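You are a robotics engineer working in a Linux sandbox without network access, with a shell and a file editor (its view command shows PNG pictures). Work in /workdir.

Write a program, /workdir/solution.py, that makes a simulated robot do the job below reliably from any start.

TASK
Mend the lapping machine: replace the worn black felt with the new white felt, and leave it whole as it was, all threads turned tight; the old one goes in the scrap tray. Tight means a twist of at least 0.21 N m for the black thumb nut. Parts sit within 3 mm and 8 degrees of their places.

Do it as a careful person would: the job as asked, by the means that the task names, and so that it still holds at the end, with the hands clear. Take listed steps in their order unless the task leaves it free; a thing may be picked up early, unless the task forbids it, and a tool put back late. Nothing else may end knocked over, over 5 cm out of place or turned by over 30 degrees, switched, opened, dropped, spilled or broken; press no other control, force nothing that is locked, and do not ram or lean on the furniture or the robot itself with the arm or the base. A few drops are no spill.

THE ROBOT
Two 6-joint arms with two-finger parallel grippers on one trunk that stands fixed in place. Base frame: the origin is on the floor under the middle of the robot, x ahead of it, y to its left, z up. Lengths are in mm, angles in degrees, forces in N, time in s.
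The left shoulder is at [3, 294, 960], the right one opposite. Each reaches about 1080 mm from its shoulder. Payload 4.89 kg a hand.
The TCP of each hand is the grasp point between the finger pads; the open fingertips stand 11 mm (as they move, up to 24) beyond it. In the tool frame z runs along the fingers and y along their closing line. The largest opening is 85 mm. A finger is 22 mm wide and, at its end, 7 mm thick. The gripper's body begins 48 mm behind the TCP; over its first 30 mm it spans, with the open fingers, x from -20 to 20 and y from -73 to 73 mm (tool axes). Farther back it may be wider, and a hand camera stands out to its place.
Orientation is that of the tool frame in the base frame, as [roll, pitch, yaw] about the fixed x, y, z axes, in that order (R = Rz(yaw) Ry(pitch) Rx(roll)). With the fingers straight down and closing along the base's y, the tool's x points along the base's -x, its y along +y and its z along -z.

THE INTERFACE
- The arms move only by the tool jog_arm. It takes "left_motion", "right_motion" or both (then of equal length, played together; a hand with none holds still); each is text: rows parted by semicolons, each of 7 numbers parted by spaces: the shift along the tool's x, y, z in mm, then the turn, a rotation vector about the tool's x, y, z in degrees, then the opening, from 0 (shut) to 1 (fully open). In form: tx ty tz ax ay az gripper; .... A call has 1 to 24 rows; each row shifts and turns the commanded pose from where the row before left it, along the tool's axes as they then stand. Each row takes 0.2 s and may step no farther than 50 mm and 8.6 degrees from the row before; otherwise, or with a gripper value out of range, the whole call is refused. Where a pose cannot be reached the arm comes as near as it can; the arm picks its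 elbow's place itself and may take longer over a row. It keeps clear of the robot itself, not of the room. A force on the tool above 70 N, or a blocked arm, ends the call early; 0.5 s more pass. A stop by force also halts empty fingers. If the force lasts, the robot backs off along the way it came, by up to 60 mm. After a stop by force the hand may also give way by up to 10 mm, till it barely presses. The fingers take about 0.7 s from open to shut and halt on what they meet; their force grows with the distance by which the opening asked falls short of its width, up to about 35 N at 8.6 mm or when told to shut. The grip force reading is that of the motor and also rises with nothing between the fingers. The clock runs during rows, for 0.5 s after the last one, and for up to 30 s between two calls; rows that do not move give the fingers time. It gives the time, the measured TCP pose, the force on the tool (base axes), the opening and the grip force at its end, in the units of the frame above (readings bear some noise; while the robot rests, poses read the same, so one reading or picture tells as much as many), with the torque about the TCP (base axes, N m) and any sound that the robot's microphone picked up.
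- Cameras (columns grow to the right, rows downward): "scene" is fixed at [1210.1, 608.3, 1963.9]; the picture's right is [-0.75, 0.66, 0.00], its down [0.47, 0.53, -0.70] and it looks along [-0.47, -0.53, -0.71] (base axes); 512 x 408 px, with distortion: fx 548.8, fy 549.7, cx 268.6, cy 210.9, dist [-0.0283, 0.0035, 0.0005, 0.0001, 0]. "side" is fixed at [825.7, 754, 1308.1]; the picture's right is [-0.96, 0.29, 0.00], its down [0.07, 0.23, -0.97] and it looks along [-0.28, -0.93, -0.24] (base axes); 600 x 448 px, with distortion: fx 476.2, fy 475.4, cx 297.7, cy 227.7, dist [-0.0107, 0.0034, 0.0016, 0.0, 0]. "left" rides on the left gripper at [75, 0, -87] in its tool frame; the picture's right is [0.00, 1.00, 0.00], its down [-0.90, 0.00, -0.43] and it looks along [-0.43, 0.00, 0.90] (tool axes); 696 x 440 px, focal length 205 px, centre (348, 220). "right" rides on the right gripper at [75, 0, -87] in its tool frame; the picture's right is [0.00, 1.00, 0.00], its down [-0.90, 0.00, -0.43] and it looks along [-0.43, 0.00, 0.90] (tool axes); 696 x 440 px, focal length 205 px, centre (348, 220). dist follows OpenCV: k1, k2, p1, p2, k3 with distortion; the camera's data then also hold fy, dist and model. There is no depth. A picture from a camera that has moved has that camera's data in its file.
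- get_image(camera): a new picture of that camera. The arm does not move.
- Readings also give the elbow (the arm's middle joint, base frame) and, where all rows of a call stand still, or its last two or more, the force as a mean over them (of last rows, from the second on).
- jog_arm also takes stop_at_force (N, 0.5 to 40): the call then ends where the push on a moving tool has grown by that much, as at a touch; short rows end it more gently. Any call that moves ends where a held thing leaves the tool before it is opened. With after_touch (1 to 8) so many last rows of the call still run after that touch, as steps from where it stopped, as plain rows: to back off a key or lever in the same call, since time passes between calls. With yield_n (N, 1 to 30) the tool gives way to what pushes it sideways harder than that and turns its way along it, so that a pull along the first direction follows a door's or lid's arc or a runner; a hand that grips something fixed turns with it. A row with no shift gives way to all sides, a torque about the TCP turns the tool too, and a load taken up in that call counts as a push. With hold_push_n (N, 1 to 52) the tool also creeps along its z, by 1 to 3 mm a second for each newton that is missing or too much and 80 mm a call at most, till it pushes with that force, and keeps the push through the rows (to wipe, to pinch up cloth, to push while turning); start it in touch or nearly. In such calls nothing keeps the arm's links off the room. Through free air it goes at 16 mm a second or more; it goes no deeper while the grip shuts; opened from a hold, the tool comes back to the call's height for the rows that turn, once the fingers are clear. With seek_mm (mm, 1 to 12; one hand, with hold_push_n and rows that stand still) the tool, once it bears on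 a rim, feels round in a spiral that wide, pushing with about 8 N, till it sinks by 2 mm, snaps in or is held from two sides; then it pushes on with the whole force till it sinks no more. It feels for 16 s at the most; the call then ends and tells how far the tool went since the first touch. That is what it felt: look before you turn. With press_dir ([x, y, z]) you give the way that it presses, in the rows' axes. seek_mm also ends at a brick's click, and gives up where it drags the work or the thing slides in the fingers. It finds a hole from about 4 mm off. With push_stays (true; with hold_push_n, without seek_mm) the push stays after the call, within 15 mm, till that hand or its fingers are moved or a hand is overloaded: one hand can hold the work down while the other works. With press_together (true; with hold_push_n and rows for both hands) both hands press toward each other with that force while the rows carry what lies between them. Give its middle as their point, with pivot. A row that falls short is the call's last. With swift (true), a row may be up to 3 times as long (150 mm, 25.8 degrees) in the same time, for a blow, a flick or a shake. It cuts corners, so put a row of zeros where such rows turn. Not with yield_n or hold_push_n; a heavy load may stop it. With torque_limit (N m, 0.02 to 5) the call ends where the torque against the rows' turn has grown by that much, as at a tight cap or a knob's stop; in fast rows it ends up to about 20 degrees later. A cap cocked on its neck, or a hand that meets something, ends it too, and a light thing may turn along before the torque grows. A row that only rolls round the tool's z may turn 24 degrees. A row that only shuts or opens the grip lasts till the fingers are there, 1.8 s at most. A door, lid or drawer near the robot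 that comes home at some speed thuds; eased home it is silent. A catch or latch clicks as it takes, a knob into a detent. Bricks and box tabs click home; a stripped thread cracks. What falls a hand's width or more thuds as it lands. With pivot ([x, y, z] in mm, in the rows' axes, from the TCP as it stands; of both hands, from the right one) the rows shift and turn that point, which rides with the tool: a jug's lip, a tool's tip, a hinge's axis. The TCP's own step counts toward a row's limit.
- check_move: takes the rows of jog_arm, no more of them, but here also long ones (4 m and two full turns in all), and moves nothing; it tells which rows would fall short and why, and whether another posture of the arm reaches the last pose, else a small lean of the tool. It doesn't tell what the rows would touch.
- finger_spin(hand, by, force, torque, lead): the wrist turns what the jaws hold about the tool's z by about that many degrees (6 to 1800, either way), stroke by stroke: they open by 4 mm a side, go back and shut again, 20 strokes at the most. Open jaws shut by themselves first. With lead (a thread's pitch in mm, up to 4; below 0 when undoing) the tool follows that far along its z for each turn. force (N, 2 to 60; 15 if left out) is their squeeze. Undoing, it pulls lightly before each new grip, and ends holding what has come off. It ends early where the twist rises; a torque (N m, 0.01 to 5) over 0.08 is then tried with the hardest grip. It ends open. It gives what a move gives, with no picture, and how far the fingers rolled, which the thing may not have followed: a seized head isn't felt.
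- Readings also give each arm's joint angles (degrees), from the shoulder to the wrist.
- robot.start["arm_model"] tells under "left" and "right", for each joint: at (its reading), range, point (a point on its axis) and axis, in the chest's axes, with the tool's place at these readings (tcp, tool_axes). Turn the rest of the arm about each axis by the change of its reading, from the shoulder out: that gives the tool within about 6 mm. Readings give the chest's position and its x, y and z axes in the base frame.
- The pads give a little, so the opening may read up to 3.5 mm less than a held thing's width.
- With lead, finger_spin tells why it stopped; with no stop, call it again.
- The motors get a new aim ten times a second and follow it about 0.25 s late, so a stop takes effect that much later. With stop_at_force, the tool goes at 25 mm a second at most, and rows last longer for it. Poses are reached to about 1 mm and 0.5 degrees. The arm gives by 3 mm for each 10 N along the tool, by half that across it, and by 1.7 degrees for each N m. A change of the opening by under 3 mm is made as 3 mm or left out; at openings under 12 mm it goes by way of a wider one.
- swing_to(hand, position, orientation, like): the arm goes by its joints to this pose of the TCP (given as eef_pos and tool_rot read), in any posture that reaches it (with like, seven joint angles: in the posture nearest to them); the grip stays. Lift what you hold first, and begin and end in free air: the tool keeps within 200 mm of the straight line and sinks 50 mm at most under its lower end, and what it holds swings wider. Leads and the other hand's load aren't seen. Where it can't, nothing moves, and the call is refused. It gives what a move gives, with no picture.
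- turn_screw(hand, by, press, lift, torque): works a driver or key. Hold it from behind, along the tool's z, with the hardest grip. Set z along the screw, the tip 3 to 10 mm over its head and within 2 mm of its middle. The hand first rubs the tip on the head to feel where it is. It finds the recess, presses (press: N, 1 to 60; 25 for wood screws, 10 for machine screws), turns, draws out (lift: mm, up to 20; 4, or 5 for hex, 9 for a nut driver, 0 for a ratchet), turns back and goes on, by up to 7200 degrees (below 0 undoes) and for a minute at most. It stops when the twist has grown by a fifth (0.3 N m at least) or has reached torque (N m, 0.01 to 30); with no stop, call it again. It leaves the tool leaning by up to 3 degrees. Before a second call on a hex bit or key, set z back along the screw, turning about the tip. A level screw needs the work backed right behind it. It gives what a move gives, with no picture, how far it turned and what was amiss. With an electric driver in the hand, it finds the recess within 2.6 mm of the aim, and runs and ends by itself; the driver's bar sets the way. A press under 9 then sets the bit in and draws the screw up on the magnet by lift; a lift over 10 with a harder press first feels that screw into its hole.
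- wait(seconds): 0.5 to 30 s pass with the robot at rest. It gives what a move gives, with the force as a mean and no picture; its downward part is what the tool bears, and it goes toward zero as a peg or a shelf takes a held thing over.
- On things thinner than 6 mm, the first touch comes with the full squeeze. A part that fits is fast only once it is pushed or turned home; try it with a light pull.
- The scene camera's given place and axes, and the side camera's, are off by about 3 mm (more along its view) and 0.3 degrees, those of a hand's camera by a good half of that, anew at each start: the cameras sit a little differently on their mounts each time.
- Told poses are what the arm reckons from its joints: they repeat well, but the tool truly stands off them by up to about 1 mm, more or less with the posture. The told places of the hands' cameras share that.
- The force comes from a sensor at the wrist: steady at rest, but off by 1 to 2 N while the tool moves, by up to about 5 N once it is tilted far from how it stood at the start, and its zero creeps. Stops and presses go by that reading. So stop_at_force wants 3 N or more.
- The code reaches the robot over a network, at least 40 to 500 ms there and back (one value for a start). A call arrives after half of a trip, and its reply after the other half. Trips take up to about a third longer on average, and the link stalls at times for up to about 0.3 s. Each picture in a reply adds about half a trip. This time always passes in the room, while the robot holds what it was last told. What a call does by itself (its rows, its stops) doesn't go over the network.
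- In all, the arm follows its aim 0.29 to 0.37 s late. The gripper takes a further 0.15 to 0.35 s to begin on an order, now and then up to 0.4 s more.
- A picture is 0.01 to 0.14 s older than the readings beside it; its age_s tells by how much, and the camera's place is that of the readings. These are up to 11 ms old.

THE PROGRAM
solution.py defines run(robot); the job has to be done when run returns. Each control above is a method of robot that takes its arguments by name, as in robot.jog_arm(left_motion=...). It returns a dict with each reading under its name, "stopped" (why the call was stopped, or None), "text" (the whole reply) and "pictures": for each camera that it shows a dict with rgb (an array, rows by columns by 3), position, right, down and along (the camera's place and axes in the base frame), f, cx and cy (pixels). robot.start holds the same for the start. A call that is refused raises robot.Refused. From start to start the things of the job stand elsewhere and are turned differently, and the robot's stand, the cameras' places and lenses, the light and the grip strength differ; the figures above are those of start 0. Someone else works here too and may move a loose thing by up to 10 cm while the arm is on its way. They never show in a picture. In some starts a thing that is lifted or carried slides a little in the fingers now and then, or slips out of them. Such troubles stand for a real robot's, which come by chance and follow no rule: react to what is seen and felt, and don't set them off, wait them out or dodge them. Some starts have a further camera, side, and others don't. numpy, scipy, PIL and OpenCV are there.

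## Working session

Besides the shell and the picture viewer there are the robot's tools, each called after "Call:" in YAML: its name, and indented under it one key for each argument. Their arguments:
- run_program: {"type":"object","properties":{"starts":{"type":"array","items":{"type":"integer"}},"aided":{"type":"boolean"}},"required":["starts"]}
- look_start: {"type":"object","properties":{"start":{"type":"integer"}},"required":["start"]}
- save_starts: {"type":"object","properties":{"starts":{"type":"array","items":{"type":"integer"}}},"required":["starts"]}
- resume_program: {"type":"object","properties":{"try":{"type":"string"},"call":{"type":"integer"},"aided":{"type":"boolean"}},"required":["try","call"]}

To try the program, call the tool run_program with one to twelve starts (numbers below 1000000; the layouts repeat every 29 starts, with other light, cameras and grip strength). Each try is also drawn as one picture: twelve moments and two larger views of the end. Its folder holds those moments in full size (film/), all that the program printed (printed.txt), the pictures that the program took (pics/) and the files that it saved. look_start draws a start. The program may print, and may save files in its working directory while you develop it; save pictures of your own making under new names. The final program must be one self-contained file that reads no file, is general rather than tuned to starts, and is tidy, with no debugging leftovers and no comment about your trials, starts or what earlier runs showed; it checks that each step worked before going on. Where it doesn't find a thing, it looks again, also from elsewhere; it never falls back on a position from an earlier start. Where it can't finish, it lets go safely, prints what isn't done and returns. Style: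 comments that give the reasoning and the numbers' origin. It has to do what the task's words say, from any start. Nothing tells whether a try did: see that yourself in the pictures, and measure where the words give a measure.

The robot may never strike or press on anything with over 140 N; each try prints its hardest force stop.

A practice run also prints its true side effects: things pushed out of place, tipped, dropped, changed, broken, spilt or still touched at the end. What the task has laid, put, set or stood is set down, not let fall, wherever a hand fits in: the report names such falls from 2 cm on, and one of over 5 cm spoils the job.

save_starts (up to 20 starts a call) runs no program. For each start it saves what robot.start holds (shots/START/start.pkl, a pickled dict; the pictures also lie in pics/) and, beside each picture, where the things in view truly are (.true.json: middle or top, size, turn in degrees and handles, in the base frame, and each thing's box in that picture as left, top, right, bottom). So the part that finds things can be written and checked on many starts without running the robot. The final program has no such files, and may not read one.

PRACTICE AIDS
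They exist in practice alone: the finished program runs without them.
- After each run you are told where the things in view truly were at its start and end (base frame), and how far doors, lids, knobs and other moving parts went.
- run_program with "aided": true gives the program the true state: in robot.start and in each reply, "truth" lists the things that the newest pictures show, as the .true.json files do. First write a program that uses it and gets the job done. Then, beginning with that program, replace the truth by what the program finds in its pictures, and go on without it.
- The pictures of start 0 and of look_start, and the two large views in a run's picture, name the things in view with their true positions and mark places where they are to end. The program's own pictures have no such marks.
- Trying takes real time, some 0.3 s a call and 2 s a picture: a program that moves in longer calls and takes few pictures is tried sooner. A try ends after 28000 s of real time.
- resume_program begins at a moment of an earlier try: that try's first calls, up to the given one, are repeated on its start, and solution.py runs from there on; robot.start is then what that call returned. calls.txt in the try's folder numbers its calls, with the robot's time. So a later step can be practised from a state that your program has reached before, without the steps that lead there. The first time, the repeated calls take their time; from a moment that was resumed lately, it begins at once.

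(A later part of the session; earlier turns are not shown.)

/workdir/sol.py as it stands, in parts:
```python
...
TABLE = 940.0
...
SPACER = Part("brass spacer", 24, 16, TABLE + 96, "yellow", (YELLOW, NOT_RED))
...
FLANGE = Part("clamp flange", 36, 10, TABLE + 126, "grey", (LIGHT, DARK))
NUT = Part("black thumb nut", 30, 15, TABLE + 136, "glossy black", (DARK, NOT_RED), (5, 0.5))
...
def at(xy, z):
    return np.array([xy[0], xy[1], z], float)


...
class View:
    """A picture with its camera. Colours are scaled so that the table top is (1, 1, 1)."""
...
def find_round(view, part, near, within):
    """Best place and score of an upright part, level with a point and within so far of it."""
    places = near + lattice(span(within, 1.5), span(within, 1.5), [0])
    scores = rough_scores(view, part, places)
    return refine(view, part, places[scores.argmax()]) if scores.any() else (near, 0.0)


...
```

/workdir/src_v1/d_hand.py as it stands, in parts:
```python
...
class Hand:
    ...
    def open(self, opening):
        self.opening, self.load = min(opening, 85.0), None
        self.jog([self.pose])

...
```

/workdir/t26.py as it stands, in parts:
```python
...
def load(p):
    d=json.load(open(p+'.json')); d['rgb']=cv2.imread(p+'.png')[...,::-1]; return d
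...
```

Call:
run_program:
  starts: [212,213,214,215,216,217,218,219,220,221,222,223]
  aided: false

```text
start 212: the program ran to its end; ended at 575 s after 308 calls; force stops 0; side effects: none; picture: runs/034_start212/film.png
truly, at the start (base frame, mm): lapping machine middle [733.0, -224.0, 1022.0], turned -69.0 degrees; white felt middle [745.0, -40.0, 947.0], turned -90.0 degrees; brass spacer middle [733.0, -224.0, 1044.0], turned -69.0 degrees; yellow cotton mop middle [733.0, -224.0, 1059.0], turned -69.0 degrees; clamp flange middle [733.0, -224.0, 1071.0], turned -69.0 degrees; black thumb nut middle [733.0, -224.0, 1083.0], turned -69.0 degrees; red spindle cap middle [733.0, -224.0, 1104.0], turned -69.0 degrees; worn black felt middle [733.0, -224.0, 1029.0], turned -69.0 degrees; scrap tray top [831.0, -72.0, 944.0], turned -94.0 degrees
truly, at the end (base frame, mm): lapping machine middle [733.0, -223.0, 1022.0], turned -69.0 degrees; white felt middle [733.0, -223.0, 1029.0], turned -95.0 degrees; brass spacer middle [733.0, -223.0, 1044.0], turned -69.0 degrees; yellow cotton mop middle [733.0, -223.0, 1059.0], turned -71.0 degrees; clamp flange middle [734.0, -223.0, 1071.0], turned -69.0 degrees; black thumb nut middle [733.0, -223.0, 1083.0], turned 144.0 degrees; red spindle cap middle [733.0, -223.0, 1104.0], turned -69.0 degrees; worn black felt middle [832.0, -73.0, 951.0], turned -124.0 degrees; scrap tray top [831.0, -72.0, 944.0], turned -94.0 degrees; scrap tray middle [831.0, -72.0, 952.0], turned -94.0 degrees; bench scale tare button middle [934.0, -40.0, 959.0], slid to -0.0 (shut 0.0, open 2.0); polishing cloth middle [1008.0, -197.0, 941.0], its own corners [[908.0, -93.0, 941.0], [902.0, -291.0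, 941.0], [1101.0, -297.0, 941.0], [1107.0, -100.0, 941.0]], 100% lying open; bench scale middle [1020.0, 15.0, 949.0], turned -90.0 degrees; ink pad middle [985.0, 163.0, 948.0], turned -90.0 degrees
truly, parts that move: bench scale tare button slides from 0 (shut) to 2 (open) mm: -0 at the start, -0 to -0 on the way, -0 at the end

start 213: the program ran to its end; ended at 647 s after 310 calls; force stops 0; side effects: none; picture: runs/034_start213/film.png
truly, at the start (base frame, mm): lapping machine middle [797.0, -137.0, 1022.0], turned -107.0 degrees; white felt middle [852.0, -43.0, 947.0], turned -119.0 degrees; brass spacer middle [797.0, -137.0, 1044.0], turned -107.0 degrees; yellow cotton mop middle [797.0, -137.0, 1059.0], turned -107.0 degrees; clamp flange middle [797.0, -137.0, 1071.0], turned -107.0 degrees; black thumb nut middle [797.0, -137.0, 1083.0], turned -107.0 degrees; red spindle cap middle [797.0, -137.0, 1104.0], turned -107.0 degrees; worn black felt middle [797.0, -137.0, 1029.0], turned -107.0 degrees; scrap tray top [865.0, 90.0, 944.0], turned -60.0 degrees
truly, at the end (base frame, mm): lapping machine middle [797.0, -137.0, 1022.0], turned -107.0 degrees; white felt middle [797.0, -137.0, 1029.0], turned -48.0 degrees; brass spacer middle [797.0, -137.0, 1044.0], turned -104.0 degrees; yellow cotton mop middle [797.0, -137.0, 1059.0], turned -108.0 degrees; clamp flange middle [796.0, -137.0, 1071.0], turned -108.0 degrees; black thumb nut middle [797.0, -137.0, 1083.0], turned 154.0 degrees; red spindle cap middle [797.0, -137.0, 1104.0], turned -108.0 degrees; worn black felt middle [866.0, 90.0, 951.0], turned -129.0 degrees; scrap tray top [865.0, 90.0, 944.0], turned -60.0 degrees; scrap tray middle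 [865.0, 90.0, 952.0], turned -60.0 degrees; bench scale tare button middle [984.0, 10.0, 959.0], slid to -0.0 (shut 0.0, open 2.0); bench scale middle [1070.0, 65.0, 949.0], turned -90.0 degrees; ink pad middle [1035.0, 213.0, 948.0], turned -90.0 degrees; polishing cloth middle [1057.0, -147.0, 941.0], its own corners [[958.0, -44.0, 941.0], [952.0, -241.0, 941.0], [1151.0, -247.0, 941.0], [1157.0, -50.0, 941.0]], 100% lying open; tan leather gift tag middle [975.0, 315.0, 941.0], turned -90.0 degrees
truly, parts that move: bench scale tare button slides from 0 (shut) to 2 (open) mm: -0 at the start, -0 to -0 on the way, -0 at the end

start 214: the program ran to its end; ended at 622 s after 304 calls; force stops 0; side effects: none; picture: runs/034_start214/film.png
truly, at the start (base frame, mm): lapping machine middle [652.0, -186.0, 1022.0], turned -104.0 degrees; white felt middle [697.0, -1.0, 947.0], turned -105.0 degrees; brass spacer middle [652.0, -186.0, 1044.0], turned -104.0 degrees; yellow cotton mop middle [652.0, -186.0, 1059.0], turned -104.0 degrees; clamp flange middle [652.0, -186.0, 1071.0], turned -104.0 degrees; black thumb nut middle [652.0, -186.0, 1083.0], turned -104.0 degrees; red spindle cap middle [652.0, -186.0, 1104.0], turned -104.0 degrees; worn black felt middle [652.0, -186.0, 1029.0], turned -104.0 degrees; scrap tray top [724.0, 114.0, 944.0], turned -93.0 degrees
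truly, at the end (base frame, mm): lapping machine middle [652.0, -186.0, 1022.0], turned -104.0 degrees; white felt middle [652.0, -185.0, 1029.0], turned -119.0 degrees; brass spacer middle [652.0, -186.0, 1044.0], turned -101.0 degrees; yellow cotton mop middle [652.0, -185.0, 1059.0], turned -104.0 degrees; clamp flange middle [652.0, -186.0, 1071.0], turned -104.0 degrees; black thumb nut middle [652.0, -186.0, 1083.0], turned 155.0 degrees; red spindle cap middle [652.0, -186.0, 1104.0], turned -104.0 degrees; worn black felt middle [724.0, 114.0, 951.0], turned -74.0 degrees; scrap tray top [724.0, 114.0, 944.0], turned -93.0 degrees; scrap tray middle [724.0, 114.0, 952.0], turned -93.0 degrees; bench scale tare button middle [834.0, -40.0, 959.0], slid to -0.0 (shut 0.0, open 2.0); bench scale middle [920.0, 15.0, 949.0], turned -90.0 degrees; polishing cloth middle [908.0, -197.0, 941.0], its own corners [[808.0, -93.0, 941.0], [802.0, -291.0, 941.0], [1001.0, -297.0, 941.0], [1007.0, -100.0, 941.0]], 100% lying open; ink pad middle [885.0, 163.0, 948.0], turned -90.0 degrees
truly, parts that move: bench scale tare button slides from 0 (shut) to 2 (open) mm: -0 at the start, -0 to -0 on the way, -0 at the end

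start 215: the program ran to its end; ended at 617 s after 327 calls; force stops 0; side effects: none; picture: runs/034_start215/film.png
truly, at the start (base frame, mm): lapping machine middle [631.0, -57.0, 1022.0], turned -65.0 degrees; white felt middle [584.0, 70.0, 947.0], turned -64.0 degrees; brass spacer middle [631.0, -57.0, 1044.0], turned -65.0 degrees; yellow cotton mop middle [631.0, -57.0, 1059.0], turned -65.0 degrees; clamp flange middle [631.0, -57.0, 1071.0], turned -65.0 degrees; black thumb nut middle [631.0, -57.0, 1083.0], turned -65.0 degrees; red spindle cap middle [631.0, -57.0, 1104.0], turned -65.0 degrees; worn black felt middle [631.0, -57.0, 1029.0], turned -65.0 degrees; scrap tray top [646.0, 262.0, 944.0], turned -85.0 degrees
truly, at the end (base frame, mm): lapping machine middle [631.0, -57.0, 1022.0], turned -65.0 degrees; white felt middle [630.0, -57.0, 1029.0], turned -42.0 degrees; brass spacer middle [630.0, -57.0, 1044.0], turned -68.0 degrees; yellow cotton mop middle [630.0, -57.0, 1059.0], turned -65.0 degrees; clamp flange middle [631.0, -57.0, 1071.0], turned -65.0 degrees; black thumb nut middle [631.0, -57.0, 1083.0], turned -168.0 degrees; red spindle cap middle [631.0, -57.0, 1104.0], turned -64.0 degrees; worn black felt middle [650.0, 263.0, 951.0], turned -35.0 degrees; scrap tray top [646.0, 262.0, 944.0], turned -85.0 degrees; scrap tray middle [646.0, 262.0, 952.0], turned -85.0 degrees; bench scale tare button middle [834.0, 110.0, 959.0], slid to -0.0 (shut 0.0, open 2.0); polishing cloth middle [908.0, -47.0, 941.0], its own corners [[808.0, 57.0, 941.0], [802.0, -141.0, 941.0], [1001.0, -147.0, 941.0], [1007.0, 50.0, 941.0]], 100% lying open; bench scale middle [920.0, 165.0, 949.0], turned -90.0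 degrees
truly, parts that move: bench scale tare button slides from 0 (shut) to 2 (open) mm: -0 at the start, -0 to -0 on the way, -0 at the end
the brass spacer is not where it was; looking again

start 216: the program ran to its end; ended at 629 s after 313 calls; force stops 0; side effects: none; picture: runs/034_start216/film.png
truly, at the start (base frame, mm): lapping machine middle [710.0, -209.0, 1022.0], turned -71.0 degrees; white felt middle [644.0, -82.0, 947.0], turned -83.0 degrees; brass spacer middle [710.0, -209.0, 1044.0], turned -71.0 degrees; yellow cotton mop middle [710.0, -209.0, 1059.0], turned -71.0 degrees; clamp flange middle [710.0, -209.0, 1071.0], turned -71.0 degrees; black thumb nut middle [710.0, -209.0, 1083.0], turned -71.0 degrees; red spindle cap middle [710.0, -209.0, 1104.0], turned -71.0 degrees; worn black felt middle [710.0, -209.0, 1029.0], turned -71.0 degrees; scrap tray top [647.0, 52.0, 944.0], turned -92.0 degrees; scrap tray middle [647.0, 52.0, 952.0], turned -92.0 degrees
truly, at the end (base frame, mm): lapping machine middle [710.0, -209.0, 1022.0], turned -71.0 degrees; white felt middle [710.0, -208.0, 1029.0], turned -119.0 degrees; brass spacer middle [710.0, -208.0, 1044.0], turned -72.0 degrees; yellow cotton mop middle [710.0, -209.0, 1059.0], turned -72.0 degrees; clamp flange middle [709.0, -209.0, 1071.0], turned -71.0 degrees; black thumb nut middle [710.0, -209.0, 1083.0], turned -180.0 degrees; red spindle cap middle [710.0, -209.0, 1104.0], turned -72.0 degrees; worn black felt middle [650.0, 50.0, 951.0], turned -35.0 degrees; scrap tray top [647.0, 52.0, 944.0], turned -93.0 degrees; scrap tray middle [647.0, 52.0, 952.0], turned -93.0 degrees; bench scale tare button middle [884.0, -90.0,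 959.0], slid to -0.0 (shut 0.0, open 2.0); bench scale middle [970.0, -35.0, 949.0], turned -90.0 degrees; ink pad middle [935.0, 113.0, 948.0], turned -90.0 degrees; polishing cloth middle [958.0, -247.0, 941.0], its own corners [[858.0, -143.0, 941.0], [852.0, -341.0, 941.0], [1051.0, -347.0, 941.0], [1057.0, -150.0, 941.0]], 100% lying open; tan leather gift tag middle [875.0, 215.0, 941.0], turned -90.0 degrees
truly, parts that move: bench scale tare button slides from 0 (shut) to 2 (open) mm: -0 at the start, -0 to -0 on the way, -0 at the end
the white felt is not where it was; looking again

start 217: the program ran to its end; ended at 607 s after 317 calls; force stops 0; side effects: none; picture: runs/034_start217/film.png
truly, at the start (base frame, mm): lapping machine middle [667.0, -183.0, 1022.0], turned -124.0 degrees; white felt middle [744.0, -18.0, 947.0], turned -112.0 degrees; brass spacer middle [667.0, -183.0, 1044.0], turned -124.0 degrees; yellow cotton mop middle [667.0, -183.0, 1059.0], turned -124.0 degrees; clamp flange middle [667.0, -183.0, 1071.0], turned -124.0 degrees; black thumb nut middle [667.0, -183.0, 1083.0], turned -124.0 degrees; red spindle cap middle [667.0, -183.0, 1104.0], turned -124.0 degrees; worn black felt middle [667.0, -183.0, 1029.0], turned -124.0 degrees; scrap tray top [693.0, 101.0, 944.0], turned -89.0 degrees
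truly, at the end (base frame, mm): lapping machine middle [667.0, -183.0, 1022.0], turned -124.0 degrees; white felt middle [667.0, -182.0, 1029.0], turned -61.0 degrees; brass spacer middle [667.0, -183.0, 1044.0], turned -128.0 degrees; yellow cotton mop middle [667.0, -182.0, 1059.0], turned -162.0 degrees; clamp flange middle [667.0, -183.0, 1071.0], turned -124.0 degrees; black thumb nut middle [667.0, -183.0, 1083.0], turned 132.0 degrees; red spindle cap middle [667.0, -183.0, 1104.0], turned -122.0 degrees; worn black felt middle [699.0, 102.0, 951.0], turned -88.0 degrees; scrap tray top [693.0, 101.0, 944.0], turned -89.0 degrees; scrap tray middle [693.0, 101.0, 952.0], turned -89.0 degrees; bench scale tare button middle [834.0, -40.0, 959.0], slid to -0.0 (shut 0.0, open 2.0); bench scale middle [920.0, 15.0, 949.0], turned -90.0 degrees; polishing cloth middle [907.0, -197.0, 941.0], its own corners [[808.0, -94.0, 941.0], [802.0, -291.0, 941.0], [1001.0, -297.0, 941.0], [1007.0, -100.0, 941.0]], 100% lying open; ink pad middle [885.0, 163.0, 948.0], turned -90.0 degrees; tan leather gift tag middle [825.0, 265.0, 941.0], turned -90.0 degrees
truly, parts that move: bench scale tare button slides from 0 (shut) to 2 (open) mm: -0 at the start, -0 to -0 on the way, -0 at the end
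the yellow cotton mop is not where it was; looking again

start 218: the program ran to its end; ended at 621 s after 313 calls; force stops 0; side effects: none; picture: runs/034_start218/film.png
truly, at the start (base frame, mm): lapping machine middle [784.0, -176.0, 1022.0], turned -82.0 degrees; white felt middle [763.0, 19.0, 947.0], turned -96.0 degrees; brass spacer middle [784.0, -176.0, 1044.0], turned -82.0 degrees; yellow cotton mop middle [784.0, -176.0, 1059.0], turned -82.0 degrees; clamp flange middle [784.0, -176.0, 1071.0], turned -82.0 degrees; black thumb nut middle [784.0, -176.0, 1083.0], turned -82.0 degrees; red spindle cap middle [784.0, -176.0, 1104.0], turned -82.0 degrees; worn black felt middle [784.0, -176.0, 1029.0], turned -82.0 degrees; scrap tray top [785.0, 113.0, 944.0], turned 47.0 degrees
truly, at the end (base frame, mm): lapping machine middle [784.0, -176.0, 1022.0], turned -82.0 degrees; white felt middle [784.0, -176.0, 1029.0], turned -125.0 degrees; brass spacer middle [784.0, -176.0, 1044.0], turned -79.0 degrees; yellow cotton mop middle [783.0, -176.0, 1059.0], turned -92.0 degrees; clamp flange middle [784.0, -176.0, 1071.0], turned -84.0 degrees; black thumb nut middle [784.0, -176.0, 1083.0], turned 162.0 degrees; red spindle cap middle [784.0, -176.0, 1104.0], turned -163.0 degrees; worn black felt middle [786.0, 113.0, 951.0], turned -92.0 degrees; scrap tray top [786.0, 113.0, 944.0], turned 47.0 degrees; scrap tray middle [786.0, 113.0, 952.0], turned 47.0 degrees; bench scale tare button middle [984.0, 10.0, 959.0], slid to -0.0 (shut 0.0, open 2.0); polishing cloth middle [1058.0, -147.0, 941.0], its own corners [[958.0, -43.0, 941.0], [952.0, -241.0, 941.0], [1151.0, -247.0, 941.0], [1157.0, -50.0, 941.0]],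 100% lying open; bench scale middle [1070.0, 65.0, 949.0], turned -90.0 degrees; ink pad middle [1035.0, 213.0, 948.0], turned -90.0 degrees
truly, parts that move: bench scale tare button slides from 0 (shut) to 2 (open) mm: -0 at the start, -0 to -0 on the way, -0 at the end

start 219: the program ran to its end; ended at 648 s after 308 calls; force stops 0; side effects: none; picture: runs/034_start219/film.png
truly, at the start (base frame, mm): lapping machine middle [721.0, 6.0, 1022.0], turned -83.0 degrees; white felt middle [669.0, 196.0, 947.0], turned -88.0 degrees; brass spacer middle [721.0, 6.0, 1044.0], turned -83.0 degrees; yellow cotton mop middle [721.0, 6.0, 1059.0], turned -83.0 degrees; clamp flange middle [721.0, 6.0, 1071.0], turned -83.0 degrees; black thumb nut middle [721.0, 6.0, 1083.0], turned -83.0 degrees; red spindle cap middle [721.0, 6.0, 1104.0], turned -83.0 degrees; worn black felt middle [721.0, 6.0, 1029.0], turned -83.0 degrees; scrap tray top [808.0, 187.0, 944.0], turned 98.0 degrees
truly, at the end (base frame, mm): lapping machine middle [721.0, 6.0, 1022.0], turned -83.0 degrees; white felt middle [722.0, 6.0, 1029.0], turned -102.0 degrees; brass spacer middle [722.0, 6.0, 1044.0], turned -81.0 degrees; yellow cotton mop middle [721.0, 5.0, 1059.0], turned -84.0 degrees; clamp flange middle [722.0, 6.0, 1071.0], turned -82.0 degrees; black thumb nut middle [721.0, 6.0, 1083.0], turned 176.0 degrees; red spindle cap middle [721.0, 6.0, 1104.0], turned -83.0 degrees; worn black felt middle [810.0, 188.0, 951.0], turned -56.0 degrees; scrap tray top [808.0, 187.0, 944.0], turned 98.0 degrees; scrap tray middle [808.0, 187.0, 952.0], turned 98.0 degrees; bench scale tare button middle [934.0, 110.0, 959.0], slid to -0.0 (shut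 0.0, open 2.0); ink pad middle [985.0, 313.0, 948.0], turned -90.0 degrees
truly, parts that move: bench scale tare button slides from 0 (shut) to 2 (open) mm: -0 at the start, -0 to -0 on the way, -0 at the end

start 220: the program ran to its end; ended at 632 s after 331 calls; force stops 0; side effects: none; picture: runs/034_start220/film.png
truly, at the start (base frame, mm): lapping machine middle [789.0, -139.0, 1022.0], turned -101.0 degrees; white felt middle [810.0, 21.0, 947.0], turned -120.0 degrees; brass spacer middle [789.0, -139.0, 1044.0], turned -101.0 degrees; yellow cotton mop middle [789.0, -139.0, 1059.0], turned -101.0 degrees; clamp flange middle [789.0, -139.0, 1071.0], turned -101.0 degrees; black thumb nut middle [789.0, -139.0, 1083.0], turned -101.0 degrees; red spindle cap middle [789.0, -139.0, 1104.0], turned -101.0 degrees; worn black felt middle [789.0, -139.0, 1029.0], turned -101.0 degrees; scrap tray top [787.0, 163.0, 944.0], turned -86.0 degrees
truly, at the end (base frame, mm): lapping machine middle [789.0, -139.0, 1022.0], turned -101.0 degrees; white felt middle [789.0, -140.0, 1029.0], turned -134.0 degrees; brass spacer middle [788.0, -139.0, 1044.0], turned 20.0 degrees; yellow cotton mop middle [789.0, -139.0, 1059.0], turned -102.0 degrees; clamp flange middle [789.0, -139.0, 1071.0], turned -102.0 degrees; black thumb nut middle [789.0, -139.0, 1083.0], turned 157.0 degrees; red spindle cap middle [789.0, -139.0, 1104.0], turned -101.0 degrees; worn black felt middle [789.0, 164.0, 951.0], turned -62.0 degrees; scrap tray top [787.0, 163.0, 944.0], turned -86.0 degrees; scrap tray middle [787.0, 163.0, 952.0], turned -86.0 degrees; bench scale tare button middle [934.0, 10.0, 959.0], slid to -0.0 (shut 0.0, open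 2.0); bench scale middle [1020.0, 65.0, 949.0], turned -90.0 degrees; ink pad middle [985.0, 213.0, 948.0], turned -90.0 degrees; polishing cloth middle [1008.0, -147.0, 941.0], its own corners [[908.0, -43.0, 941.0], [902.0, -241.0, 941.0], [1101.0, -247.0, 941.0], [1107.0, -50.0, 941.0]], 100% lying open; tan leather gift tag middle [925.0, 315.0, 941.0], turned -90.0 degrees
truly, parts that move: bench scale tare button slides from 0 (shut) to 2 (open) mm: -0 at the start, -0 to -0 on the way, -0 at the end
the fingers missed the brass spacer; looking again

start 221: the program ran to its end; ended at 579 s after 309 calls; force stops 0; side effects: none; picture: runs/034_start221/film.png
truly, at the start (base frame, mm): lapping machine middle [693.0, -148.0, 1022.0], turned -113.0 degrees; white felt middle [768.0, 14.0, 947.0], turned -107.0 degrees; brass spacer middle [693.0, -148.0, 1044.0], turned -113.0 degrees; yellow cotton mop middle [693.0, -148.0, 1059.0], turned -113.0 degrees; clamp flange middle [693.0, -148.0, 1071.0], turned -113.0 degrees; black thumb nut middle [693.0, -148.0, 1083.0], turned -113.0 degrees; red spindle cap middle [693.0, -148.0, 1104.0], turned -113.0 degrees; worn black felt middle [693.0, -148.0, 1029.0], turned -113.0 degrees; scrap tray top [761.0, 145.0, 944.0], turned -100.0 degrees
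truly, at the end (base frame, mm): lapping machine middle [693.0, -148.0, 1022.0], turned -113.0 degrees; white felt middle [694.0, -148.0, 1029.0], turned -72.0 degrees; brass spacer middle [693.0, -148.0, 1044.0], turned -114.0 degrees; yellow cotton mop middle [693.0, -148.0, 1059.0], turned -111.0 degrees; clamp flange middle [693.0, -149.0, 1071.0], turned -112.0 degrees; black thumb nut middle [693.0, -148.0, 1083.0], turned 146.0 degrees; red spindle cap middle [693.0, -148.0, 1104.0], turned -111.0 degrees; worn black felt middle [763.0, 145.0, 951.0], turned -89.0 degrees; scrap tray top [761.0, 145.0, 944.0], turned -100.0 degrees; scrap tray middle [761.0, 145.0, 952.0], turned -100.0 degrees; bench scale tare button middle [884.0, 10.0, 959.0], slid to -0.0 (shut 0.0, open 2.0); bench scale middle [970.0, 65.0, 949.0], turned -90.0 degrees; polishing cloth middle [957.0, -147.0, 941.0], its own corners [[858.0, -44.0, 941.0], [852.0, -241.0, 941.0], [1051.0, -247.0, 941.0], [1057.0, -50.0, 941.0]], 100% lying open; ink pad middle [935.0, 213.0, 948.0], turned -90.0 degrees
truly, parts that move: bench scale tare button slides from 0 (shut) to 2 (open) mm: -0 at the start, -0 to -0 on the way, -0 at the end; top drawer slides from 0 (shut) to 475 (open) mm: 0 at the start, 0 to 0 on the way, 0 at the end

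start 222: the program ran to its end; ended at 660 s after 334 calls; force stops 0; side effects: none; picture: runs/034_start222/film.png
truly, at the start (base frame, mm): lapping machine middle [795.0, -148.0, 1022.0], turned -61.0 degrees; white felt middle [757.0, -21.0, 947.0], turned -89.0 degrees; brass spacer middle [795.0, -148.0, 1044.0], turned -61.0 degrees; yellow cotton mop middle [795.0, -148.0, 1059.0], turned -61.0 degrees; clamp flange middle [795.0, -148.0, 1071.0], turned -61.0 degrees; black thumb nut middle [795.0, -148.0, 1083.0], turned -61.0 degrees; red spindle cap middle [795.0, -148.0, 1104.0], turned -61.0 degrees; worn black felt middle [795.0, -148.0, 1029.0], turned -61.0 degrees; scrap tray top [822.0, 159.0, 944.0], turned -119.0 degrees
truly, at the end (base frame, mm): lapping machine middle [795.0, -148.0, 1022.0], turned -61.0 degrees; white felt middle [795.0, -148.0, 1029.0], turned -77.0 degrees; brass spacer middle [796.0, -148.0, 1044.0], turned -63.0 degrees; yellow cotton mop middle [795.0, -149.0, 1059.0], turned -61.0 degrees; clamp flange middle [795.0, -148.0, 1071.0], turned -57.0 degrees; black thumb nut middle [795.0, -148.0, 1083.0], turned -163.0 degrees; red spindle cap middle [795.0, -148.0, 1104.0], turned -60.0 degrees; worn black felt middle [822.0, 159.0, 951.0], turned -57.0 degrees; scrap tray top [822.0, 159.0, 944.0], turned -119.0 degrees; scrap tray middle [822.0, 159.0, 952.0], turned -119.0 degrees; bench scale tare button middle [984.0, 10.0, 959.0], slid to -0.0 (shut 0.0, open 2.0); bench scale middle [1070.0, 65.0, 949.0], turned -90.0 degrees; ink pad middle [1035.0, 213.0, 948.0], turned -90.0 degrees; polishing cloth middle [1058.0, -147.0, 941.0], its own corners [[958.0, -43.0, 941.0],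 [952.0, -241.0, 941.0], [1151.0, -247.0, 941.0], [1157.0, -50.0, 941.0]], 100% lying open
truly, parts that move: bench scale tare button slides from 0 (shut) to 2 (open) mm: -0 at the start, -0 to -0 on the way, -0 at the end
the fingers missed the clamp flange; looking again

start 223: the program ran to its end; ended at 630 s after 310 calls; force stops 0; side effects: none; picture: runs/034_start223/film.png
truly, at the start (base frame, mm): lapping machine middle [743.0, -226.0, 1022.0], turned -65.0 degrees; white felt middle [653.0, -61.0, 947.0], turned -73.0 degrees; brass spacer middle [743.0, -226.0, 1044.0], turned -65.0 degrees; yellow cotton mop middle [743.0, -226.0, 1059.0], turned -65.0 degrees; clamp flange middle [743.0, -226.0, 1071.0], turned -65.0 degrees; black thumb nut middle [743.0, -226.0, 1083.0], turned -65.0 degrees; red spindle cap middle [743.0, -226.0, 1104.0], turned -65.0 degrees; worn black felt middle [743.0, -226.0, 1029.0], turned -65.0 degrees; scrap tray top [730.0, 63.0, 944.0], turned -98.0 degrees
truly, at the end (base frame, mm): lapping machine middle [743.0, -226.0, 1022.0], turned -65.0 degrees; white felt middle [744.0, -226.0, 1029.0], turned -88.0 degrees; brass spacer middle [744.0, -226.0, 1044.0], turned -66.0 degrees; yellow cotton mop middle [744.0, -226.0, 1059.0], turned -66.0 degrees; clamp flange middle [744.0, -226.0, 1071.0], turned -66.0 degrees; black thumb nut middle [743.0, -226.0, 1083.0], turned -160.0 degrees; red spindle cap middle [743.0, -226.0, 1104.0], turned -65.0 degrees; worn black felt middle [734.0, 63.0, 951.0], turned -38.0 degrees; scrap tray top [730.0, 63.0, 944.0], turned -98.0 degrees; scrap tray middle [730.0, 63.0, 952.0], turned -98.0 degrees; bench scale tare button middle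 [884.0, -40.0, 959.0], slid to -0.0 (shut 0.0, open 2.0); polishing cloth middle [957.0, -197.0, 941.0], its own corners [[858.0, -94.0, 941.0], [852.0, -291.0, 941.0], [1051.0, -297.0, 941.0], [1057.0, -100.0, 941.0]], 100% lying open; bench scale middle [970.0, 15.0, 949.0], turned -90.0 degrees; ink pad middle [935.0, 163.0, 948.0], turned -90.0 degrees
truly, parts that move: bench scale tare button slides from 0 (shut) to 2 (open) mm: -0 at the start, -0 to -0 on the way, -0 at the end
```

```bash
cd /workdir && for s in 220 222; do echo == $s; ls runs/034_start$s/pics | grep png | tr '\n' ' '; echo; grep -n get_image runs/034_start$s/calls.txt | awk '{print $1,$2}' | tr '\n' ';'; echo; done; cat mont.py
```

```text
== 220
000_left.png 000_right.png 000_scene.png 000_side.png 004_right.png 008_right.png 012_right.png 015_right.png 020_right.png 023_right.png 028_right.png 043_right.png 048_right.png 126_right.png 131_right.png 143_right.png 148_right.png 160_right.png 165_right.png 177_right.png 182_right.png 190_right.png 195_right.png 198_right.png 205_right.png 216_right.png 225_right.png 227_right.png 230_right.png 234_right.png 238_right.png 243_right.png 250_right.png 260_right.png 268_right.png 278_right.png 285_right.png 295_right.png 302_right.png 361_right.png 368_right.png 377_right.png 
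3:3 11.0;7:7 15.1;10:10 19.0;13:13 21.9;17:17 27.2;19:19 31.1;23:23 52.0;34:34 70.0;38:38 75.5;101:101 192.9;105:105 198.5;116:116 219.3;120:120 224.1;131:131 246.4;135:135 251.5;146:146 274.5;150:150 280.9;157:157 299.2;162:162 307.7;164:164 309.8;171:171 320.8;181:181 343.1;189:189 356.8;191:191 363.7;193:193 367.7;197:197 375.6;201:201 383.7;205:205 394.8;212:212 406.9;221:221 425.3;228:228 436.3;237:237 454.1;244:244 465.4;253:253 481.6;260:260 492.3;315:315 599.3;322:322 610.1;330:330 629.0;
== 222
000_left.png 000_right.png 000_scene.png 000_side.png 004_right.png 008_right.png 012_right.png 015_right.png 020_right.png 023_right.png 028_right.png 043_right.png 048_right.png 125_right.png 130_right.png 143_right.png 147_right.png 160_right.png 164_right.png 177_right.png 181_right.png 189_right.png 195_right.png 197_right.png 204_right.png 215_right.png 222_right.png 232_right.png 240_right.png 250_right.png 256_right.png 258_right.png 261_right.png 263_right.png 265_right.png 267_right.png 277_right.png 279_right.png 286_right.png 296_right.png 304_right.png 363_right.png 370_right.png 379_right.png 
3:3 19.4;7:7 23.6;10:10 27.6;13:13 30.5;17:17 35.6;19:19 39.7;23:23 53.5;34:34 72.2;38:38 77.5;101:101 200.1;105:105 206.5;116:116 228.9;120:120 234.4;131:131 257.0;135:135 263.1;146:146 287.6;150:150 294.2;157:157 312.2;162:162 321.2;164:164 323.5;171:171 334.9;180:180 356.6;187:187 368.4;196:196 387.6;203:203 399.1;212:212 417.1;218:218 427.6;220:220 434.5;222:222 442.3;224:224 448.0;226:226 453.7;228:228 460.3;237:237 477.9;239:239 479.5;246:246 491.0;255:255 507.9;262:262 519.5;318:318 627.0;325:325 637.8;333:333 656.8;
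import cv2,numpy as np,sys
def mont(files,out,cols,scale=1.0):
    ims=[cv2.imread(f) if isinstance(f,str) else f for f in files]
    h=max(i.shape[0] for i in ims); w=max(i.shape[1] for i in ims)
    rows=(len(ims)+cols-1)//cols
    M=np.zeros((rows*h,cols*w,3),np.uint8)
    for k,i in enumerate(ims): M[k//cols*h:k//cols*h+i.shape[0],k%cols*w:k%cols*w+i.shape[1]]=i
    if scale!=1: M=cv2.resize(M,None,fx=scale,fy=scale,interpolation=cv2.INTER_AREA if scale<1 else cv2.INTER_CUBIC)
    cv2.imwrite(out,M)
if __name__=='__main__':
    mont(sys.argv[4:],sys.argv[1],int(sys.argv[2]),float(sys.argv[3]))
```

```bash
cd /workdir && python3 mont.py v/m220.png 2 1.0 runs/034_start220/pics/{225,227,230,243}_right.png && python3 mont.py v/m222.png 2 1.0 runs/034_start222/pics/{250,256,258,277}_right.png
```

```text
(no output)
```

View /workdir/v/m220.png

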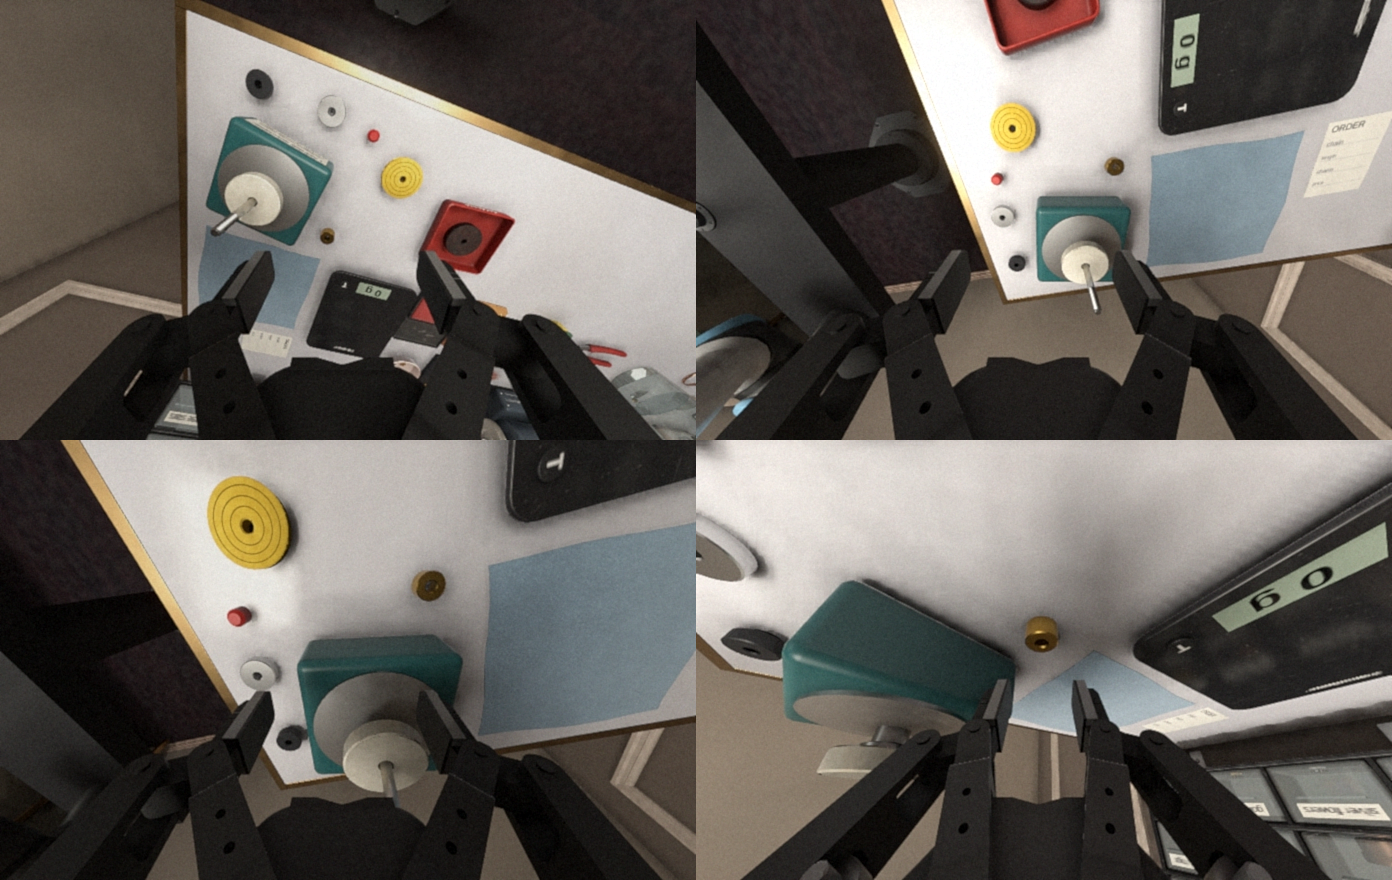

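View /workdir/v/m222.png

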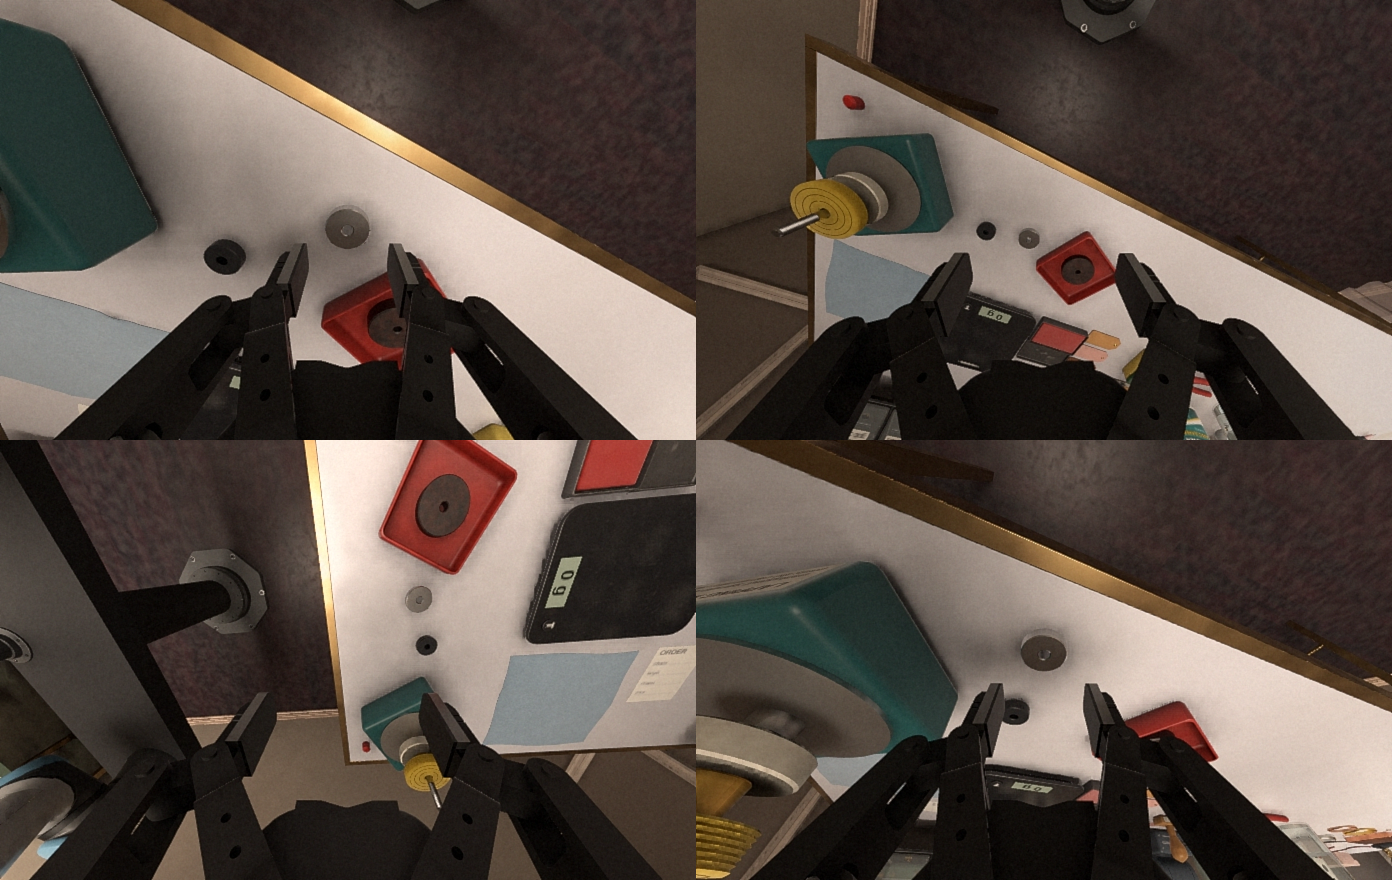

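```bash
cd /workdir && cat runs/034_start222/pics/250_right.json; echo; sed -n '205,250p' runs/034_start222/calls.txt | tr '\n' ';'; cat > t33.py <<'EOF'
import sys, json, numpy as np
from PIL import Image
import sol
from sol import *
def view(run,n):
    d=json.load(open(f'runs/{run}/pics/{n}_right.json'))
    d=d.get('camera',d)
    d['rgb']=np.array(Image.open(f'runs/{run}/pics/{n}_right.png').convert('RGB'))
    return View(d)
def where(run,ns,parts):
    for n in ns:
        v=view(run,n)
        out=[]
        for p in parts:
            pl,s=find_round(v,p,at(v.eye[:2],TABLE),250)
            out.append(f'{p.name} {pl[:2].round(1)} {s:.2f}')
        print(n,'eye',v.eye.round(0),' | '.join(out))
where('034_start222',[130,147,250,256,258,261,263,265,267,277,279],[FLANGE,NUT])
where('034_start220',[182,216,225,227,230,243],[SPACER])
EOF
echo; python3 t33.py; python3 mont.py v/m222b.png 2 1.0 runs/034_start222/pics/{261,263,265,267,279,286}_right.png
```

```text
{"position": [680.7, 37.9, 1092.7], "right": [-0.4422, 0.8969, -0.0057], "down": [0.8084, 0.4013, 0.4307], "along": [0.3886, 0.1859, -0.9025], "f": 205.4, "cx": 348.0, "cy": 220.0, "age_s": 0.032}
205 403.9 s jog_arm;206 406.4 s jog_arm;207 407.7 s jog_arm;208 411.4 s jog_arm;209 413.6 s jog_arm;210 414.9 s jog_arm;211 417.0 s jog_arm;212 417.1 s get_image;213 419.7 s jog_arm;214 421.5 s jog_arm;215 423.1 s jog_arm;216 425.6 s jog_arm;217 427.5 s jog_arm;218 427.6 s get_image;219 434.4 s jog_arm;220 434.5 s get_image;221 442.2 s jog_arm;222 442.3 s get_image;223 447.9 s jog_arm;224 448.0 s get_image;225 453.6 s jog_arm;226 453.7 s get_image;227 460.2 s jog_arm;228 460.3 s get_image;229 462.9 s jog_arm;230 465.0 s jog_arm;231 466.4 s jog_arm;232 470.5 s jog_arm;233 472.6 s jog_arm;234 475.1 s jog_arm;235 476.4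 s jog_arm;236 477.8 s jog_arm;237 477.9 s get_image;238 479.5 s jog_arm;239 479.5 s get_image;240 482.2 s jog_arm;241 484.2 s jog_arm;242 485.5 s jog_arm;243 487.9 s jog_arm;244 489.6 s jog_arm;245 490.9 s jog_arm;246 491.0 s get_image;247 493.4 s jog_arm;248 495.2 s jog_arm;249 497.6 s jog_arm;250 498.9 s jog_arm;
130 eye [ 721. -161. 1233.] clamp flange [822.1  -8.9] 0.58 | black thumb nut [820.7  -9.9] 0.78
147 eye [ 699. -165. 1210.] clamp flange [822.4  -8.8] 0.53 | black thumb nut [820.6  -9.6] 0.78
250 eye [ 681.   38. 1093.] clamp flange [751.   70.7] 0.50 | black thumb nut [819.8 -10.2] 0.72
256 eye [ 637.    5. 1243.] clamp flange [804.2  58.2] 0.60 | black thumb nut [819.7 -10.3] 0.77
258 eye [ 710.  112. 1242.] clamp flange [820.6 -13.5] 0.53 | black thumb nut [819.7 -12.3] 0.79
261 eye [ 734.   82. 1092.] clamp flange [804.7  56.6] 0.53 | black thumb nut [819.4 -12.4] 0.73
263 eye [ 654.  -21. 1092.] clamp flange [806.9  59.1] 0.60 | black thumb nut [820.7 -10.3] 0.73
265 eye [ 784.  -37. 1092.] clamp flange [803.3  59.6] 0.51 | black thumb nut [818.6  -9.9] 0.64
267 eye [ 714.   18. 1074.] clamp flange [805.3  58.4] 0.47 | black thumb nut [820.1 -10.4] 0.69
277 eye [ 648.  -46. 1073.] clamp flange [741.   -9.5] 0.52 | black thumb nut [820.8  -9.5] 0.61
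279 eye [ 670.  -36. 1093.] clamp flange [740.8  -9.6] 0.53 | black thumb nut [820.9  -9.7] 0.64
182 eye [ 678. -161. 1184.] brass spacer [780.8 -31.7] 0.61
216 eye [ 745.  -97. 1096.] brass spacer [781.9 -31.3] 0.54
225 eye [ 685.  -68. 1241.] brass spacer [856.6 -46.9] 0.39
227 eye [ 771.   29. 1241.] brass spacer [854.9 -45.8] 0.60
230 eye [ 794.  -12. 1132.] brass spacer [854.7 -45.7] 0.55
243 eye [ 791.   48. 1048.] brass spacer [854.7 -46.4] 0.46
```

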